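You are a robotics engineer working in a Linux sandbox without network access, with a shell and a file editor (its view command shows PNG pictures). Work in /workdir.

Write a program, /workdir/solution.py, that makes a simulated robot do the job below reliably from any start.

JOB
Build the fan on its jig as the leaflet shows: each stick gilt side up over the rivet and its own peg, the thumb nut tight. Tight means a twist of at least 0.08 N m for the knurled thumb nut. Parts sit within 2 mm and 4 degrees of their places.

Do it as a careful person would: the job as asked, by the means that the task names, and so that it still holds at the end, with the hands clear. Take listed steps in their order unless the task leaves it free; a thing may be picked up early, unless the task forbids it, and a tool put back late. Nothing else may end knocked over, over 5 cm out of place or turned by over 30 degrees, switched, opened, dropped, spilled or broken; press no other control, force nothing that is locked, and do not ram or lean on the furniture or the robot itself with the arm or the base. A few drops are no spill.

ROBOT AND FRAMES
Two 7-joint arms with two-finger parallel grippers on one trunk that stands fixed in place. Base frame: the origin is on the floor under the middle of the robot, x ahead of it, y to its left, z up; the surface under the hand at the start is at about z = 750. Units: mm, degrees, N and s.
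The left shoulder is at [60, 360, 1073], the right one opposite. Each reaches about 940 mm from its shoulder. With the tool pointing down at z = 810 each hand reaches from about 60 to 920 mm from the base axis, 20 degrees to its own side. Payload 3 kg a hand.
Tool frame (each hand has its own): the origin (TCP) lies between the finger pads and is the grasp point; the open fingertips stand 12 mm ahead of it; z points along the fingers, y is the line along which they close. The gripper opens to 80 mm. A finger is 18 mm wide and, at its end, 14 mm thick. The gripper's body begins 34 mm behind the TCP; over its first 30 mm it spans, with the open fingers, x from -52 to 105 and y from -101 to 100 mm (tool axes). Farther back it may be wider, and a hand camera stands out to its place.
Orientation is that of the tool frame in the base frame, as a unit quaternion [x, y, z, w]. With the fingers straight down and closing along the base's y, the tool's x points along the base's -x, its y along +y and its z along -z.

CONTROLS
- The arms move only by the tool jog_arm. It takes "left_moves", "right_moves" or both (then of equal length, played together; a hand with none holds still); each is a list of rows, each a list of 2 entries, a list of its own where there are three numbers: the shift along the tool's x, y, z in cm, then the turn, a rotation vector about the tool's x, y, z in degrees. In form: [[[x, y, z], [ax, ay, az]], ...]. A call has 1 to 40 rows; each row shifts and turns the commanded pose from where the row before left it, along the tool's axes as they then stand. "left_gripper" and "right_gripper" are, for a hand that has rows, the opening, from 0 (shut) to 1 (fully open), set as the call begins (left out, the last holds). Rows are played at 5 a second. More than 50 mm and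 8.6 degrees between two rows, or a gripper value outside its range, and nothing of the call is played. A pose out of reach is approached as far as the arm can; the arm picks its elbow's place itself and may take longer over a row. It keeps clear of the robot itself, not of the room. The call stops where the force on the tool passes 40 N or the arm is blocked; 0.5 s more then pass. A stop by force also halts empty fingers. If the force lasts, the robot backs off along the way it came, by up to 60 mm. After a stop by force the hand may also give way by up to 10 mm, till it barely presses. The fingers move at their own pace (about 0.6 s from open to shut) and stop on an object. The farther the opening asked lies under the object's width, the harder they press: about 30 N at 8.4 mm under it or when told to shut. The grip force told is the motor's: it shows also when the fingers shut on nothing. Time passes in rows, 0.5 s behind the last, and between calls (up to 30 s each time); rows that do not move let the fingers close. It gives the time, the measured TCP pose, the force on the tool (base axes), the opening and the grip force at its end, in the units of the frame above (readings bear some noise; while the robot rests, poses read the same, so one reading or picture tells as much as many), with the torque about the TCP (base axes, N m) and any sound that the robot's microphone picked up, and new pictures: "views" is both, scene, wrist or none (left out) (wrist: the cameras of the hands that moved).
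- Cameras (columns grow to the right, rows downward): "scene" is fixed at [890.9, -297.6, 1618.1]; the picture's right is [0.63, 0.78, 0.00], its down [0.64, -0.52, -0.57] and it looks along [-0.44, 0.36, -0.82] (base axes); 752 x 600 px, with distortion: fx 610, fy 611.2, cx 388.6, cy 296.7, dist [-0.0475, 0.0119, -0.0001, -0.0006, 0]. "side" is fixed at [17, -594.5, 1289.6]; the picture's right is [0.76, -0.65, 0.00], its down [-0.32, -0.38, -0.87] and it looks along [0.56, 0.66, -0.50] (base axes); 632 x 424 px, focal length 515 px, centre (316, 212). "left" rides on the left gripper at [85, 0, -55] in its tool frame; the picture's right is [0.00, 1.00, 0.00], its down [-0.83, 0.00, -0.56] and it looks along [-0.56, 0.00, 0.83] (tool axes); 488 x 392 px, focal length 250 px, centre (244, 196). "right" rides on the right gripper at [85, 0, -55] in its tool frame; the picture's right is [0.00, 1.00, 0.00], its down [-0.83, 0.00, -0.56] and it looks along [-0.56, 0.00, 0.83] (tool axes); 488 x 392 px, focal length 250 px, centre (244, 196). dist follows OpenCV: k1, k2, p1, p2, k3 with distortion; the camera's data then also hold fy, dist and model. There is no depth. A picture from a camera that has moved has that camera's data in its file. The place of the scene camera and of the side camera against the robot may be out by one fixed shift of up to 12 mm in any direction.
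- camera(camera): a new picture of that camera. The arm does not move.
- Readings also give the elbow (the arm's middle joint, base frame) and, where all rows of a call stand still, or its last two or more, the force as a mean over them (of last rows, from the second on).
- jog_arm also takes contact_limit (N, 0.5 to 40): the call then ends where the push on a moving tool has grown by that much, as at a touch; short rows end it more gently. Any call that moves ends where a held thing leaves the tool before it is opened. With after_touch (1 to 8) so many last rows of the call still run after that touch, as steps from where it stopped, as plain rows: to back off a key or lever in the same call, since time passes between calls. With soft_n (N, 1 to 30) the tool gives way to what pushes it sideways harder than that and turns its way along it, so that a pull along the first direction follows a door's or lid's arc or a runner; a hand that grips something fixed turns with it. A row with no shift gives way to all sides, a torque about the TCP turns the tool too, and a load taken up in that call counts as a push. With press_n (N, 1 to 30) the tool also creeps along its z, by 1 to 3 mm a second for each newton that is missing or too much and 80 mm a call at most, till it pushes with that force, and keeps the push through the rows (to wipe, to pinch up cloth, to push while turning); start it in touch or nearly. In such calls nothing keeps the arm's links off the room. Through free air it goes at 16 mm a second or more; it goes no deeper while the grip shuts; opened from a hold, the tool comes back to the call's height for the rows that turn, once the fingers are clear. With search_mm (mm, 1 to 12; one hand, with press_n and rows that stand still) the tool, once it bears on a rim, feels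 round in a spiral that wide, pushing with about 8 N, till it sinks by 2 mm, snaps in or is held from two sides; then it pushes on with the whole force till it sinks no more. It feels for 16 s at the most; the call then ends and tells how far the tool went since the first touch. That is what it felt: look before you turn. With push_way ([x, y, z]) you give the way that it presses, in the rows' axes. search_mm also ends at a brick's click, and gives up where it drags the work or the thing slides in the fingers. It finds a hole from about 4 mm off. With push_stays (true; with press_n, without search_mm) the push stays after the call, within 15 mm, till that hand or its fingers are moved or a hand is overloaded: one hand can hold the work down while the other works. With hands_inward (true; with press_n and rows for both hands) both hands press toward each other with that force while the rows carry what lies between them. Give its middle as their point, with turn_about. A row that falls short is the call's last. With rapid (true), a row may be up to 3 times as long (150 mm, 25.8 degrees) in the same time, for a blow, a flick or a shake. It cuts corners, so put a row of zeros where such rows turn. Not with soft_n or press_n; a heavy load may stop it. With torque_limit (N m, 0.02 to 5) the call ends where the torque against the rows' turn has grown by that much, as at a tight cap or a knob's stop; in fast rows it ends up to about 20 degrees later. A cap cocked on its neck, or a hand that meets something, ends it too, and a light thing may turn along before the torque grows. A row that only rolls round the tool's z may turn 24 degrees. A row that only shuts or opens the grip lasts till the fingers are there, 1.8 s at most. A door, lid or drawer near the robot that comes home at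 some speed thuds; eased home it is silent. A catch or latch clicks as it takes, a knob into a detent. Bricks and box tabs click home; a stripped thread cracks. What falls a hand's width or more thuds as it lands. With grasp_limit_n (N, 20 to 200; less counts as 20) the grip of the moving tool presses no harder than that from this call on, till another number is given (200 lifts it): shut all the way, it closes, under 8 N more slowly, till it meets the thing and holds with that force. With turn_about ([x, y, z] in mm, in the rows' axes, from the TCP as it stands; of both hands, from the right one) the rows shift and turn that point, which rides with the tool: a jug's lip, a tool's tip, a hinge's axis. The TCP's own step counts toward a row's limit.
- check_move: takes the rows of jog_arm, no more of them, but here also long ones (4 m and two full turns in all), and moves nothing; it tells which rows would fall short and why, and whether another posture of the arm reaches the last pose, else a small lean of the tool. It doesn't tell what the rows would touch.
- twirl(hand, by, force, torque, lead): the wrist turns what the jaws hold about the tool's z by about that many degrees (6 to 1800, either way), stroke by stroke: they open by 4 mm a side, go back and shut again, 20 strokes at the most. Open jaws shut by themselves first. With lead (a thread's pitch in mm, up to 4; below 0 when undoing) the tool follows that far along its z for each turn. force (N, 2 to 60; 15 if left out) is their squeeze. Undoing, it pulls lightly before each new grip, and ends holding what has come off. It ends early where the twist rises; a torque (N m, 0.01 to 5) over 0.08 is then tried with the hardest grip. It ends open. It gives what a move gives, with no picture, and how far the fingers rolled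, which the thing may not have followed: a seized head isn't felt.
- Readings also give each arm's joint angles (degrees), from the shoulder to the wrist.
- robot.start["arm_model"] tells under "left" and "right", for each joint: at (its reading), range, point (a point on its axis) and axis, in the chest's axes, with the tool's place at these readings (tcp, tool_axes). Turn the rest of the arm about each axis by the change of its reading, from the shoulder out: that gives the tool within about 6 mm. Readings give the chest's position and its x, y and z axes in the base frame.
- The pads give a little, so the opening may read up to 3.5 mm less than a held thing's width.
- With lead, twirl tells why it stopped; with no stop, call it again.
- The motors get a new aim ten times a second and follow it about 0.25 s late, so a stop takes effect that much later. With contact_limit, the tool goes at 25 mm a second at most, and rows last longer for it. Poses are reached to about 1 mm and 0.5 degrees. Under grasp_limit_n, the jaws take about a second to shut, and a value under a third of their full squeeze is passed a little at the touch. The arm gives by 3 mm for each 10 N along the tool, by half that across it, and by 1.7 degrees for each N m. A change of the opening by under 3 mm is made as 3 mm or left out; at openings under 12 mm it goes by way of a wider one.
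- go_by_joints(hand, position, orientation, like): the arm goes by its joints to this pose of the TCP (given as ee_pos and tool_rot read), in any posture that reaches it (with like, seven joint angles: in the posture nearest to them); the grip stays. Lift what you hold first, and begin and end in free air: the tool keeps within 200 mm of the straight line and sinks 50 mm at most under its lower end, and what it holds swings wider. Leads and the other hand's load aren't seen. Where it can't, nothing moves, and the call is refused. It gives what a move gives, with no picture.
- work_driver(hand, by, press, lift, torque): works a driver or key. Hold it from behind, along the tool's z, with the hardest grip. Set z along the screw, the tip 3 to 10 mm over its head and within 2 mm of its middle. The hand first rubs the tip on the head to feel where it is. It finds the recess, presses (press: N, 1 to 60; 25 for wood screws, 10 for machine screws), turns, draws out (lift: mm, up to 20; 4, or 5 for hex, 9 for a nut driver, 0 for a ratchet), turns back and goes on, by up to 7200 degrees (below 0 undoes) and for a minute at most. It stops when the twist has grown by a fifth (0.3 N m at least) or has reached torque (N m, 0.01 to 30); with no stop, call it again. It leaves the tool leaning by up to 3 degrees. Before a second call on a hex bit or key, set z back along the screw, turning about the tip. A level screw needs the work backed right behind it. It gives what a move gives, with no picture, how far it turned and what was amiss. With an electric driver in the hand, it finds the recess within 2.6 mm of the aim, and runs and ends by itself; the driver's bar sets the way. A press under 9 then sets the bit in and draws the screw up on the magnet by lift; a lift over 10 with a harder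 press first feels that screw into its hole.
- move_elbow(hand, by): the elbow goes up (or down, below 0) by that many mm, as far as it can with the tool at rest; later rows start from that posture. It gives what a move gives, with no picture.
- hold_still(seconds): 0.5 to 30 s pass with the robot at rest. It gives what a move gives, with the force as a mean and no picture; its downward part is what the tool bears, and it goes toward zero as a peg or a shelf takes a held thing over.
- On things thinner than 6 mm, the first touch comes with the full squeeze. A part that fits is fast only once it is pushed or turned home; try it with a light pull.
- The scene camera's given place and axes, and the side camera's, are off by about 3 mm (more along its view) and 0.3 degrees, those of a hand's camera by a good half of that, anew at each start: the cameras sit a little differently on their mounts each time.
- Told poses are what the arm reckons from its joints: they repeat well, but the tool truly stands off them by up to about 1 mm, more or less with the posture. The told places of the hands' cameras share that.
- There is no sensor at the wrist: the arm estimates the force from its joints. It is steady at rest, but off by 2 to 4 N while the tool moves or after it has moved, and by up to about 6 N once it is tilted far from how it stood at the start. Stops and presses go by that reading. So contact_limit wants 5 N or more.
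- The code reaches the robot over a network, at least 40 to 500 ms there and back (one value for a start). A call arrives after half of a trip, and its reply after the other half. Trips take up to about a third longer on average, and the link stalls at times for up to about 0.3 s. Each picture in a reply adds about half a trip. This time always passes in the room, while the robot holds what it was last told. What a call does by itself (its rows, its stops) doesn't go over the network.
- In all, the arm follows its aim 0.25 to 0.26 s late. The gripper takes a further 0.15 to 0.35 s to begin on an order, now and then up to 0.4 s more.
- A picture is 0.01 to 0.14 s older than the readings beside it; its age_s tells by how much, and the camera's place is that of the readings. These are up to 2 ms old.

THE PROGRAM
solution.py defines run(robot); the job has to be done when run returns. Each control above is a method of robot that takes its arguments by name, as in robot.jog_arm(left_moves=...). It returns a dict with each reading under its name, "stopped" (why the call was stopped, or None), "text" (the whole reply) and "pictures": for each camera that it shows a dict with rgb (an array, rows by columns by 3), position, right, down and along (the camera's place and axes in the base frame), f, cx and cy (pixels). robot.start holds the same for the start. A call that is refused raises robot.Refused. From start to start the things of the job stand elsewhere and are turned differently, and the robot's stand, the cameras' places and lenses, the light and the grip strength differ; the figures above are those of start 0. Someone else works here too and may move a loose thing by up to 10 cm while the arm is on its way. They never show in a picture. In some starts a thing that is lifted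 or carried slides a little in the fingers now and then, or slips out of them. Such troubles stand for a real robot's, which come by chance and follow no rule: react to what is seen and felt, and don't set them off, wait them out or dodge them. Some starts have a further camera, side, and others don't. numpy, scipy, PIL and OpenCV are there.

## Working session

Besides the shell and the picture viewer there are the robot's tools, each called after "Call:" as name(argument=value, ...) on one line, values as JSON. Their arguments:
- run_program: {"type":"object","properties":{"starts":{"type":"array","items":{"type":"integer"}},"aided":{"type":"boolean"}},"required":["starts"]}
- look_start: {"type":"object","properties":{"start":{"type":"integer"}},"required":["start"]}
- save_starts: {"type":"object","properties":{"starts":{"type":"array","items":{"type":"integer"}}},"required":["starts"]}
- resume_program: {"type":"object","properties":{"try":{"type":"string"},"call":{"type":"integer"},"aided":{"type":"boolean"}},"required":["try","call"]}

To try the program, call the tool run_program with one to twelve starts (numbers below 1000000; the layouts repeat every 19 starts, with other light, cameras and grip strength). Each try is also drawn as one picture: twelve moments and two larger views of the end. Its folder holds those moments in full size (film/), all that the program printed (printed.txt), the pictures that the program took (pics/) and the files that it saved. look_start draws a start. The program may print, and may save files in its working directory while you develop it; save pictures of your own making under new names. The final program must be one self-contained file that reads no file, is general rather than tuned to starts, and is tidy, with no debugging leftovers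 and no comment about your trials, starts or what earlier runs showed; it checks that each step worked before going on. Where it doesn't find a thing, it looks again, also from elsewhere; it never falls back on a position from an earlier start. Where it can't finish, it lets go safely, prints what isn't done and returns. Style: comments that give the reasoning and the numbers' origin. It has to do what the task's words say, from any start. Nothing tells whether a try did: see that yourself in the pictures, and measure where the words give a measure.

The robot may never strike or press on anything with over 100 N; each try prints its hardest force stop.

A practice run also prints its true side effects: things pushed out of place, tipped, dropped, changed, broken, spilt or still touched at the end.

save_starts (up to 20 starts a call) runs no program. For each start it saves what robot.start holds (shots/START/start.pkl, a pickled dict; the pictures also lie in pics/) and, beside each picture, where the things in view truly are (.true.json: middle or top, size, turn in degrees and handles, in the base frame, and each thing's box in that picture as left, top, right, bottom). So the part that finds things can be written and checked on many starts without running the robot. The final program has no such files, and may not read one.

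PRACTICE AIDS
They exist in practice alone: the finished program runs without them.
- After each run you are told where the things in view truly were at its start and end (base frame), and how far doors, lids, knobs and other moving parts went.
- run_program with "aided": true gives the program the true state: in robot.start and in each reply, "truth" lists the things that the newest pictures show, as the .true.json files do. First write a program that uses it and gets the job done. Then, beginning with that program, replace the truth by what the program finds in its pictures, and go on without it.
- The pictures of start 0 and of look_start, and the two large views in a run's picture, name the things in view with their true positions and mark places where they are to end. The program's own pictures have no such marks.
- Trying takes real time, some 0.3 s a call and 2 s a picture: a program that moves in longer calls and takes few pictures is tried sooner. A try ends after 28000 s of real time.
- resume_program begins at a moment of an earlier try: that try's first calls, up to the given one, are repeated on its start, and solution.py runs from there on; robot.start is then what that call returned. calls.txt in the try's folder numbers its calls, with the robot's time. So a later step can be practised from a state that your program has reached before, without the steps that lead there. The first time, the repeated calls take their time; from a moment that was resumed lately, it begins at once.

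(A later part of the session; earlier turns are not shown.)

```bash
cd /workdir; cat dev/lg.sh; dev/lg.sh 30 'TRIAL|LAID|STICK|grasp|rivet|TROUBLE|SURVEY|check' 220 | head -120; wc src/*.py
```

```text
#!/bin/bash
# usage: lg.sh RUN [grep pattern]
for d in /workdir/runs/$(printf %03d $1)_*; do echo "== $d"; tail -4 $d/printed.txt; grep -v "^    [lr] t=\|^  look v" $d/log.txt | grep -E "${2:-.}" | sed 's/np.float64//g' | cut -c1-${3:-230}; done
== /workdir/runs/030_start41
Looking again: no hand can get there
Looking again: no hand can get there
Looking again: no hand can get there
Looking again: no hand can get there
SURVEY (466.75,49.05,758.97) yaw -0.10 tilt 0.01 (412.07,49.38,760.74) yaw -0.09 tilt 0.09 [('red', 771, 1), ('green', 771, 3), ('blue', 772, 2), ('yellow', 771, 0), ('purple', 772, 3), ('guard', 771, 2), ('teal', 772, 1
  recognise [((1.8), 'rivet', 1), ((1.79), 'rivet', 1), ((1.78), 'rivet', 1), ((1.68), 'rivet', 1), ((1.65), 'rivet', 1)]
FOUND rivet (350.24,95.65,759.09) yaw 44.62 tilt 0.94
  TRUE fan rivet [350.0, 96.0, 775.0] -46.0 0 [759.0, 791.0]
PICK rivet left (350.02,96.05,786.95) yaw 90.00 tilt 180.00 (-90.0, array([ 0.,  0., -0.])) 20.0
  TRUE fan rivet [350.0, 96.0, 775.0] -46.0 0 [759.0, 791.0]
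  TRUE fan rivet [413.0, 51.0, 789.0] 0.0 0 [773.0, 805.0]
STICK guard left (372.86,264.54,772.35) yaw 89.79 tilt 0.60 0.98
  grasp [43.93 -0.05  8.3 ] 34.50542372881356 3.7
  rivet [-0.29 -0.14 -0.  ] 0.65
TRIAL 0 0 14 (15, 15) [-0.07  0.27 -1.21] slip [ 0.05 -0.01 -0.09]
TRIAL+ -3.2229592497773147
LAID 0 (0.77,0.22,0.07) yaw -0.17 tilt 0.03 [ 0.77 -0.17 -0.01] 0.94
STICK red right (537.54,-164.66,771.38) yaw -89.99 tilt 0.46 0.99
  grasp [43.94  0.02  8.3 ] 34.50542372881356 3.7
  rivet [-0.15  0.19  0.  ] 0.95
TRIAL 1 0 19 (15, 15) [-0.26  0.5  -2.31] slip [ 0.23  0.03 -0.05]
LAID 1 (1.11,0.46,-0.05) yaw -0.29 tilt 0.10 [ 1.11 -0.21 -0.28] 0.94
STICK orange left (503.08,264.89,772.04) yaw 89.78 tilt 0.47 1.0
  grasp [43.94  0.02  8.3 ] 34.50542372881356 3.7
  rivet [-0.16  0.36  0.  ] 0.91
TRIAL 2 0 23 (15, 15) [-0.09 -0.6  -2.  ] slip [-0.09  0.03 -0.15]
LAID 2 (0.70,0.37,-0.02) yaw -0.18 tilt 0.05 [ 0.69 -0.05 -0.14] 0.94
STICK yellow right (342.52,-164.64,771.36) yaw -90.01 tilt 0.40 0.99
  grasp [43.94 -0.    8.3 ] 34.50542372881356 3.7
  rivet [0.32 0.37 0.  ] 0.89
TRIAL 3 0 27 (15, 15) [-0.53 -0.17 -2.02] slip [ 0.25  0.13 -0.08]
LAID 3 (0.39,0.35,-0.13) yaw -0.26 tilt 0.14 [ 0.38 -0.26 -0.45] 0.95
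TROUBLE no hand can get there
SURVEY (466.91,49.25,758.86) yaw -0.08 tilt 0.01 (412.40,49.53,761.41) yaw -0.22 tilt 0.16 [('blue', 772, 3), ('teal', 772, 2), ('green', 771, 3), ('purple', 772, 2), ('guard', 771, 2)] [array([319.91, 206.78, 765.5 ])] 
TROUBLE no hand can get there
SURVEY (466.92,49.01,758.86) yaw -0.08 tilt 0.02 (412.51,49.27,761.17) yaw -0.27 tilt 0.09 [('blue', 772, 2), ('green', 771, 3), ('teal', 772, 1), ('guard', 772, 1), ('purple', 772, 2)] [array([326.14, 206.9 , 765.5 ])] 
TROUBLE no hand can get there
SURVEY (466.79,49.39,758.75) yaw -0.07 tilt 0.02 (412.28,49.33,761.56) yaw -0.18 tilt 0.12 [('green', 771, 3), ('blue', 774, 2), ('purple', 772, 1), ('teal', 773, 3), ('guard', 773, 3)] [array([319.81, 206.83, 765.5 ])] 
TROUBLE no hand can get there
SURVEY (467.09,49.29,758.95) yaw -0.09 tilt 0.02 (412.60,49.33,761.33) yaw -0.22 tilt 0.10 [('teal', 773, 2), ('purple', 773, 2), ('blue', 774, 3), ('guard', 774, 3), ('green', 771, 4)] [array([320.46, 206.97, 765.5 ])] 
TROUBLE no hand can get there
SURVEY (466.87,49.33,758.84) yaw -0.06 tilt 0.01 (412.42,49.65,761.46) yaw -0.23 tilt 0.04 [('blue', 772, 1), ('green', 771, 2), ('teal', 773, 3), ('purple', 773, 0), ('guard', 772, 3)] [array([496.58,  72.93, 765.5 ]), 
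TROUBLE no hand can get there
SURVEY (467.00,49.28,758.80) yaw -0.07 tilt 0.03 (412.43,49.42,761.34) yaw -0.23 tilt 0.08 [('purple', 772, 2), ('teal', 773, 3), ('blue', 773, 3), ('guard', 772, 2), ('green', 771, 3)] [array([319.95, 207.14, 765.5 ])] 
TROUBLE no hand can get there
SURVEY (466.99,49.15,758.88) yaw -0.05 tilt 0.02 (412.45,49.19,761.22) yaw -0.22 tilt 0.15 [('blue', 771, 2), ('teal', 772, 1), ('green', 771, 4), ('guard', 771, 1), ('purple', 772, 2)] [array([317.39, 204.04, 765.5 ])] 
TROUBLE no hand can get there
== /workdir/runs/030_start42
Looking again: no hand can get there
Looking again: no hand can get there
Looking again: no hand can get there
Looking again: no hand can get there
SURVEY (467.42,99.55,758.66) yaw 0.08 tilt 0.01 (412.24,99.24,760.51) yaw 0.19 tilt 0.09 [('orange', 771, 0), ('red', 772, 1), ('purple', 771, 2), ('green', 772, 3), ('yellow', 771, 0), ('teal', 772, 3), ('blue', 772, 3)
  recognise [((1.79), 'rivet', 0), ((1.79), 'rivet', 0), ((1.76), 'rivet', 0), ((1.7), 'rivet', 1), ((1.63), 'rivet', 97)]
FOUND rivet (293.94,210.03,758.81) yaw 17.09 tilt 0.25
  TRUE fan rivet [294.0, 210.0, 775.0] 16.0 0 [759.0, 791.0]
PICK rivet left (293.82,210.01,786.78) yaw 100.00 tilt 180.00 (-80.00000000000003, array([0., 0., 0.])) 20.0
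  TRUE fan rivet [294.0, 210.0, 775.0] 16.0 0 [759.0, 791.0]
  TRUE fan rivet [413.0, 100.0, 789.0] 0.0 0 [773.0, 805.0]
STICK guard left (373.12,314.35,772.12) yaw 90.13 tilt 0.43 0.97
  grasp [43.94 -0.02  8.3 ] 34.50542372881356 3.7
  rivet [-0.44  0.44 -0.  ] 0.96
TRIAL 0 0 14 (15, 15) [ 0.41 -0.24 -2.54] slip [-0.21 -0.08  0.13]
LAID 0 (0.28,1.00,0.07) yaw -0.43 tilt 0.02 [ 0.28 -0.01  0.04] 0.95
STICK red right (538.04,-115.24,771.92) yaw -90.08 tilt 0.28 1.0
  grasp [43.96  0.01  8.3 ] 34.50542372881356 3.7
  rivet [-0.59  0.12 -0.  ] 0.78
TRIAL 1 0 18 (15, 15) [-0.07  0.25 -1.7 ] slip [0.3  0.04 0.  ]
LAID 1 (0.59,0.90,0.07) yaw -0.45 tilt 0.02 [ 0.59 -0.16  0.11] 0.97
STICK orange left (503.13,314.65,771.75) yaw 90.16 tilt 0.40 1.0
  grasp [43.95 -0.02  8.3 ] 34.50542372881356 3.7
  rivet [-0.47  0.56  0.  ] 0.9
TRIAL 2 0 22 (15, 15) [ 0.6   0.   -2.33] slip [ 0.22  0.31 -0.07]
LAID 2 (-0.02,0.59,-0.01) yaw -0.50 tilt 0.05 [-0.02 -0.58 -0.12] 0.96
STICK yellow right (343.03,-115.50,771.56) yaw -90.07 tilt 0.25 1.0
  grasp [43.97 -0.01  8.3 ] 34.50542372881356 3.7
  rivet [-0.03  0.26  0.  ] 0.84
TRIAL 3 0 26 (15, 15) [ 0.61 -0.1  -2.71] slip [0.31 0.11 0.04]
LAID 3 (-0.45,0.60,0.00) yaw -0.10 tilt 0.01 [-0.45  0.37  0.02] 0.96
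TROUBLE no hand can get there
SURVEY (467.42,99.52,758.68) yaw 0.06 tilt 0.00 (412.57,99.53,760.77) yaw 0.10 tilt 0.17 [('green', 772, 2), ('blue', 772, 3), ('guard', 772, 2), ('teal', 773, 3), ('purple', 772, 2)] [array([305.65, 252.35, 765.5 ])] [a
TROUBLE no hand can get there
SURVEY (467.46,99.63,758.50) yaw 0.06 tilt 0.01 (412.19,99.89,760.87) yaw 0.04 tilt 0.13 [('teal', 772, 2), ('purple', 772, 3), ('blue', 771, 3), ('green', 772, 3), ('guard', 772, 1)] [array([305.97, 252.27, 765.5 ])] [a
TROUBLE no hand can get there
SURVEY (467.37,99.56,758.63) yaw 0.10 tilt 0.02 (412.37,99.64,760.55) yaw -0.00 tilt 0.09 [('green', 772, 2), ('blue', 772, 3), ('teal', 773, 3), ('guard', 772, 3), ('purple', 772, 0)] [array([305.27, 252.49, 765.5 ])] [
TROUBLE no hand can get there
SURVEY (467.41,99.37,758.77) yaw 0.07 tilt 0.01 (412.33,99.59,760.67) yaw -0.01 tilt 0.16 [('green', 772, 3), ('purple', 772, 3), ('teal', 772, 2), ('blue', 772, 3), ('guard', 772, 2)] [array([305.41, 252.42, 765.5 ])] [
TROUBLE no hand can get there
SURVEY (467.49,99.40,758.46) yaw 0.07 tilt 0.00 (412.64,99.48,761.02) yaw 0.03 tilt 0.12 [('blue', 772, 1), ('green', 771, 2), ('guard', 771, 3), ('teal', 772, 2), ('purple', 772, 0)] [array([305.38, 251.83, 765.5 ])] [a
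TROUBLE no hand can get there
SURVEY (467.33,99.44,758.69) yaw 0.09 tilt 0.00 (412.07,99.51,760.66) yaw 0.04 tilt 0.12 [('purple', 772, 3), ('green', 772, 3), ('teal', 773, 3), ('blue', 772, 3), ('guard', 772, 2)] [array([304.9 , 252.41, 765.5 ])] [a
TROUBLE no hand can get there
SURVEY (467.31,99.61,758.57) yaw 0.11 tilt 0.02 (412.20,99.78,760.47) yaw 0.04 tilt 0.11 [('teal', 772, 1), ('blue', 772, 2), ('purple', 772, 3), ('green', 772, 5), ('guard', 772, 1)] [array([314.39, 251.3 , 765.5 ])] [a
    check left hand would fall short: row 7, 8 (row 7: the arm would meet the robot's body; short by 5.0 mm and 0.0 degrees; another posture of the arm reaches the last pose)
    check left hand would fall short: row 6, 7 (row 6: the arm would meet the robot's body; short by 7.0 mm and 0.0 degrees; another posture of the arm reaches the last pose)
    check left hand would fall short: row 7, 8 (row 7: the arm would meet the robot's body; short by 5.0 mm and 0.0 degrees; another posture of the arm reaches the last pose)
    check left hand would fall short: row 6, 7 (row 6: the arm would meet the robot's body; short by 7.0 mm and 0.0 degrees; another posture of the arm reaches the last pose)
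    check left hand would fall short: row 8, 9 (row 8: the arm would meet the robot's body; short by 4.0 mm and 0.0 degrees; another posture of the arm reaches the last pose)
    check left hand would fall short: row 6, 7 (row 6: the arm would meet the robot's body; short by 11.0 mm and 0.0 degrees; another posture of the arm reaches the last pose)
    check left hand would fall short: row 8, 9 (row 8: the arm would meet the robot's body; short by 8.0 mm and 0.0 degrees; another posture of the arm reaches the last pose)
    check left hand would fall short: row 5, 6 (row 5: the arm would meet the robot's body; short by 4.0 mm and 0.0 degrees; another posture of the arm reaches the last pose)
TROUBLE no hand can get there
   10    22   178 src/00_head.py
   85   250  2519 src/10_geometry.py
  265  1599 12766 src/20_view.py
  132   831  6491 src/30_parts.py
  202  1271 10309 src/35_search.py
  141   712  6467 src/40_hand.py
  137   903  7273 src/45_room.py
  567  3265 29859 src/50_job.py
 1539  8853 75862 total
```

```bash
cd /workdir; cat src/00_head.py src/10_geometry.py src/20_view.py
```

```text
import collections
import copy
import itertools
import math

import cv2
import numpy as np
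from scipy.optimize import least_squares
from scipy.spatial.transform import Rotation

# ----------------------------------------------------------------------------------------------
# Poses
# ----------------------------------------------------------------------------------------------

UP = np.array([0.0, 0.0, 1.0])
DOWN = np.diag([-1.0, 1.0, -1.0])  # fingers down, the hand's camera looking towards +x


def turn(x=0.0, y=0.0, z=0.0):
    """Rotation matrix of a rotation vector in degrees."""
    return Rotation.from_rotvec([x, y, z], degrees=True).as_matrix()


def rotation_vector(rot):
    return Rotation.from_matrix(rot).as_rotvec(degrees=True)


def wrap(angle, period=360.0):
    return (angle + period / 2) % period - period / 2


def unit(vector):
    return vector / np.maximum(np.linalg.norm(vector, axis=-1, keepdims=True), 1e-9)


def bearing(vector):
    return math.degrees(math.atan2(vector[1], vector[0]))


def angle_between(a, b):
    return math.degrees(math.acos(np.clip(unit(a) @ unit(b), -1, 1)))


class Pose:
    """Place and orientation of one frame in another."""

    def __init__(self, pos=(0, 0, 0), rot=None):
        self.pos = np.array(pos, float)
        self.rot = np.eye(3) if rot is None else np.array(rot, float)

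    def __matmul__(self, inner):
        return Pose(self.apply(inner.pos), self.rot @ inner.rot)

    def apply(self, points):
        return np.asarray(points, float) @ self.rot.T + self.pos

    def inverse(self):
        return Pose(-self.pos @ self.rot, self.rot.T)

    def shifted(self, by):
        return Pose(self.pos + by, self.rot)

    def raised(self, by):
        return self.shifted(by * UP)

    def gap(self, other):
        """Distance (mm) and angle (degrees) to another pose."""
        return (np.linalg.norm(self.pos - other.pos),
                np.linalg.norm(rotation_vector(self.rot.T @ other.rot)))

    @property
    def yaw(self):
        return bearing(self.rot[:, 0])

    @property
    def tilt(self):
        return angle_between(self.rot[:, 2], UP)


def level(pos, yaw=0.0):
    return Pose(pos, turn(z=yaw))


def facing(heading, lean=0.0):
    """Tool orientation whose camera looks along `heading`; a lean above 0 lowers the camera."""
    return turn(z=heading) @ turn(y=-lean) @ DOWN


def heading_and_swing(rot):
    """Splits a tool orientation into its heading and the tilt (a rotation vector) that is left."""
    quat = Rotation.from_matrix(rot @ DOWN).as_quat()
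    heading = wrap(2 * math.degrees(math.atan2(quat[2], quat[3])))
    return heading, rotation_vector(turn(z=-heading) @ rot @ DOWN)


# ----------------------------------------------------------------------------------------------
# Pictures of the hand cameras, and fitting a known outline to the edges in them
# ----------------------------------------------------------------------------------------------

CAMERA_PLACE = np.array([85.0, 0.0, -55.0])  # nominal, tool frame
CAMERA_LEAN = 34.24                          # its view against the fingers, degrees
CAMERA_AXES = turn(y=-CAMERA_LEAN) @ turn(z=90)


class View:
    """A picture with the camera's place, which is reckoned from the tool's place and the mount."""

    def __init__(self, picture, tool_pos, mount, opening):
        self.rgb = np.asarray(picture["rgb"], np.float32)
        self.focal = picture["f"]
        self.centre = np.array([picture["cx"], picture["cy"]], float)
        axes = np.column_stack([picture["right"], picture["down"], picture["along"]])
        axes = Rotation.from_matrix(axes).as_matrix()
        # The camera's axes come with one more digit than the tool's quaternion.
        self.tool = Pose(tool_pos, axes @ CAMERA_AXES.T)
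        self.camera = Pose(self.tool.apply(mount), axes)
        self.opening = opening
        self.free = self._free_pixels()
        # Log ratios of red and of blue to green. Most of any picture is grey, so taking off the
        # median takes off the camera's colour cast.
        light = np.log(cv2.GaussianBlur(self.rgb, (0, 0), 0.8) + 8)
        tint = light[..., ::2] - light[..., 1:2]
        self.tint = tint - np.median(tint[self.free > 0], axis=0)

    def _free_pixels(self):
        """Mask of what the fingers leave to be seen: each is a pad and a slanting shank."""
        free = np.zeros(self.rgb.shape[:2], np.uint8)
        free[3:-3, 3:-3] = 1
        for side in (1, -1):
            for ends in (((10, -2, 14), (-7, -2, 14)), ((-5, 7, 15), (-34, 12, 34))):
                corners = [(x, side * (self.opening / 2 + y), z)
                           for z, *across in ends for y in across for x in (-9, 10)]
                hull = cv2.convexHull(np.rint(self.project(self.tool.apply(corners))).astype(np.int32))
                cv2.fillConvexPoly(free, hull, 0)
        return free

    def project(self, points):
        local = (np.asarray(points, float) - self.camera.pos) @ self.camera.rot
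        return self.centre + self.focal * local[..., :2] / np.maximum(local[..., 2:], 1.0)

    def on_plane(self, pixel, z):
        """The point at height z that is seen at this pixel."""
        ray = self.camera.rot @ np.append((np.asarray(pixel) - self.centre) / self.focal, 1.0)
        return self.camera.pos + ray * (z - self.camera.pos[2]) / ray[2]

    def shows(self, pixels):
        return sample(self.free, pixels, cv2.INTER_NEAREST) > 0


def sample(image, pixels, interpolation=cv2.INTER_LINEAR):
    """Values of an image at an array of (column, row) places; zero outside."""
    pixels = np.asarray(pixels, np.float32)
    if not pixels.size:
        return np.zeros(pixels.shape[:-1] + image.shape[2:])
    values = cv2.remap(image, pixels.reshape(-1, *pixels.shape[-2:]), None, interpolation)
    return values.reshape(pixels.shape[:-1] + image.shape[2:])


# An outline is an array with one row for each edge point: its place, the direction of the edge,
# the direction in which the background lies, and how the picture's red changes that way
# (+1 rises, -1 falls, 0: any change of colour will do).

def edge_points(places, along, outward, change):
    places = np.asarray(places, float)
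    return np.column_stack([places, np.broadcast_to(along, places.shape),
                            np.broadcast_to(outward, places.shape), np.full(len(places), change)])


def line_edge(a, b, step, change=0, trim=1.0, outward=None):
    """Straight edge; unless told otherwise the background is on its right, seen from above."""
    a, b = np.asarray(a, float), np.asarray(b, float)
    length, along = np.linalg.norm(b - a), unit(b - a)
    count = max(1, round((length - 2 * trim) / step))
    offsets = trim + (np.arange(count) + 0.5) / count * (length - 2 * trim)
    outward = np.cross(along, UP) if outward is None else outward
    return edge_points(a + offsets[:, None] * along, along, outward, change)


def polygon_edge(corners, z, step, change=0, trim=1.0):
    return np.vstack([line_edge((*a, z), (*b, z), step, change, trim)
                      for a, b in zip(corners, np.roll(corners, -1, axis=0))])


def arc_edge(centre, radius, count, change=0, start=0.0, end=360.0):
    """Level arc; a radius below 0 makes it the rim of a hole."""
    angles = np.radians(start + (np.arange(count) + 0.5) / count * (end - start))
    radial = np.column_stack([np.cos(angles), np.sin(angles), np.zeros(count)])
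    return edge_points(np.asarray(centre) + abs(radius) * radial, np.cross(UP, radial),
                       np.sign(radius) * radial, change)


def square(half):
    return np.array([(-half, -half), (half, -half), (half, half), (-half, half)])


def placed(edges, pose):
    return np.column_stack([pose.apply(edges[:, :3]), edges[:, 3:6] @ pose.rot.T,
                            edges[:, 6:9] @ pose.rot.T, edges[:, 9]])


def faces_eye(edges, eye):
    return np.sum((eye - edges[:, :3]) * edges[:, 6:9], axis=1) > 0


def slab_silhouette(edges, eye, thickness):
    """Where a slab's side is in view, its lower edge is what stands out against the background."""
    edges = edges.copy()
    edges[faces_eye(edges, eye), 2] -= thickness
    return edges


def lathe(profile, sides=24):
    """Corners of a turned body with this (radius, height) profile."""
    angles = np.radians(np.arange(sides) * 360 / sides)
    return np.array([(r * math.cos(a), r * math.sin(a), z) for r, z in profile for a in angles])


def silhouette(bodies, eye, step=1.0, creases=()):
    """Outline of convex bodies (arrays of corners) that are joined into one thing.

    `creases` are further edges of the first body, kept where no other body stands before them.
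    """
    sight = unit(np.vstack(bodies).mean(axis=0) - eye)
    across = unit(np.cross(sight, np.eye(3)[np.argmin(np.abs(sight))]))
    axes = np.column_stack([across, np.cross(sight, across), sight])

    def flat(points):
        local = (points - eye) @ axes
        return (100 * local[:, :2] / local[:, 2:]).astype(np.float32)

    rings = [body[cv2.convexHull(flat(body), returnPoints=False)[:, 0]] for body in bodies]
    parts = []
    for ring in rings:
        legs = np.roll(ring, -1, axis=0) - ring
        lengths = np.linalg.norm(np.cross(legs, sight), axis=1)  # as they are seen
        starts = np.cumsum(lengths) - lengths
        run = np.arange(step / 2, lengths.sum(), step)
        leg = np.searchsorted(starts, run) - 1
        along = unit(legs[leg])
        places = ring[leg] + legs[leg] * ((run - starts[leg]) / lengths[leg])[:, None]
        edges = edge_points(places, along, unit(np.cross(along, places - eye)), 0)
        if ring is rings[0]:
            edges = np.vstack([edges, *creases])
        for other in rings:
            if other is not ring:
                hull = flat(other)
                edges = edges[[cv2.pointPolygonTest(hull, tuple(map(float, point)), True) < -0.3
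                               for point in flat(edges[:, :3])]]
        parts.append(edges)
    return np.vstack(parts)


def in_picture(edges, pose, view):
    """Pixels of the edge points and the unit normals there, pointing to the background."""
    pixels = view.project(pose.apply(edges[:, :3]))
    along, outward = (view.project(pose.apply(edges[:, :3] + 0.05 * edges[:, k:k + 3])) - pixels
                      for k in (3, 6))
    normals = unit(along)[:, ::-1] * [1, -1]
    return pixels, normals * np.where(np.sum(normals * outward, axis=1) < 0, -1, 1)[:, None]


def find_edges(image, pixels, normals, change, reach):
    """Looks along each normal for the clearest step near by.

    Gives its offset in pixels (NaN for none) and its contrast, above 0 where the outside is brighter.
    """
    offsets = np.arange(-reach - 1.5, reach + 1.6, 0.5)
    line = pixels[:, None] + offsets[None, :, None] * normals[:, None]
    sideways = (normals[:, ::-1] * [1, -1])[:, None]
    profile = sum(sample(image, line + k * sideways, cv2.INTER_CUBIC) for k in (-1, 0, 1)) / 3
    slope = (profile[:, 4:] + profile[:, 3:-1] - profile[:, 1:-3] - profile[:, :-4]) / 3
    offsets = offsets[2:-2]
    strength = np.where(change[:, None] == 0, np.linalg.norm(slope, axis=2),
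                        change[:, None] * slope[..., 0])
    before, here, after = strength[:, :-2], strength[:, 1:-1], strength[:, 2:]
    peaks = (here >= before) & (here > after) & (here > 3.0)  # the grain gives slopes of up to 2
    # The root keeps a bright edge next door from outbidding a faint one in the right place.
    merit = peaks * np.sqrt(np.abs(here)) * np.exp(-0.5 * (offsets[1:-1] / reach) ** 2)
    rows, best = np.arange(len(pixels)), np.argmax(merit, axis=1)
    a, b, c = before[rows, best], here[rows, best], after[rows, best]
    fine = offsets[1:-1][best] + 0.25 * (a - c) / np.minimum(a - 2 * b + c, -1e-6)
    inside, outside = (profile[rows, best + k].mean(axis=1) + 10 for k in (0, 6))
    return np.where(peaks[rows, best], fine, np.nan), (outside - inside) / (outside + inside)


def fit_outline(outline, guess, views, spread, reaches=(8, 5, 3, 2, 1.5), start=None):
    """Moves a thing's pose till its outline lies on the edges in the views.

    `outline(eye)` gives the edges seen from a place in the thing's frame. `spread` says how far the
    guess may be off along and about each of the thing's axes (mm, degrees), so that whatever the
    pictures leave open stays as guessed. Returns the pose and the share of its edge points that
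    have an edge within a pixel.
    """
    def posed(x):
        return guess @ Pose(x[:3], turn(*x[3:6]))

    def misses(x):
        # x[6] is the swelling of bright shapes that blur brings, in pixels.
        pose = posed(x)
        return np.concatenate([np.sum((view.project(pose.apply(edges[:, :3])) - found) * normals, axis=1)
                               - x[6] * contrast for view, edges, found, normals, contrast in matches])

    def cost(x):
        scaled = misses(x) / scale
        return np.append(np.sign(scaled) * np.sqrt(np.log1p(scaled ** 2)), x / np.append(spread, 0.5))

    x = np.zeros(7)
    if start is not None:
        offset = guess.inverse() @ start
        x[:6] = np.append(offset.pos, rotation_vector(offset.rot))
    for reach in reaches:
        pose, matches, expected = posed(x), [], 0
        for view in views:
            edges = outline(pose.inverse().apply(view.camera.pos))
            pixels, normals = in_picture(edges, pose, view)
            shown = view.shows(pixels + 2 * normals) & view.shows(pixels - 2 * normals)
            offsets, contrast = find_edges(view.rgb, pixels, normals, edges[:, 9], reach)
            good = shown & np.isfinite(offsets)
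            found = pixels + offsets[:, None] * normals
            matches.append((view, edges[good], found[good], normals[good], contrast[good]))
            expected += shown.sum()
        if sum(len(match[1]) for match in matches) < 12:
            return pose, 0.0
        scale = max(0.5, reach / 3)
        x = least_squares(cost, x, x_scale=np.append(np.minimum(spread, 1.0), 0.2), max_nfev=12).x
    return posed(x), np.sum(np.abs(misses(x)) < 1.0) / expected


def pad_outline(opening):
    """Edges of the two black pads in the tool frame: their ends, and where they meet the finger.

    Measured in pictures from cameras that had been calibrated against the jig.
    """
    parts = []
    for side in (1, -1):
        def at(x, y, z):
            return x, side * (opening / 2 + y), z
        parts.append(line_edge(at(9, 9.2, 8), at(9, 9.3, -4), 0.7, 1, 0, (0, side, 0)))
        parts.append(line_edge(at(9, 7.5, 9.2), at(9, 0, 9.05), 0.7, 1, 0, (0, 0, 1)))
        parts.append(line_edge(at(7, 8.15, -5.7), at(-6, 8.15, -5.7), 1.5, 1, 0, (0, side, 0)))
    return np.vstack(parts)


def camera_mount(views):
    """Where the camera sits on the tool, from where it sees the pads; None if they don't show.

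    The mount is some 2 mm off its nominal place, more than the sticks' holes allow.
    """
    best, best_share = None, 0.5
    for view in views:
        bare = copy.copy(view)
        bare.free = np.ones_like(view.free)
        edges = pad_outline(view.opening)
        pads, share = fit_outline(lambda eye: edges, view.tool, [bare], (2, 2, 2, 0.02, 0.02, 0.15),
                                  (12, 8, 5, 3, 2, 1.5))
        if share > best_share:
            best, best_share = view.tool.inverse().apply(view.camera.pos - pads.pos + view.tool.pos), share
    return best
```

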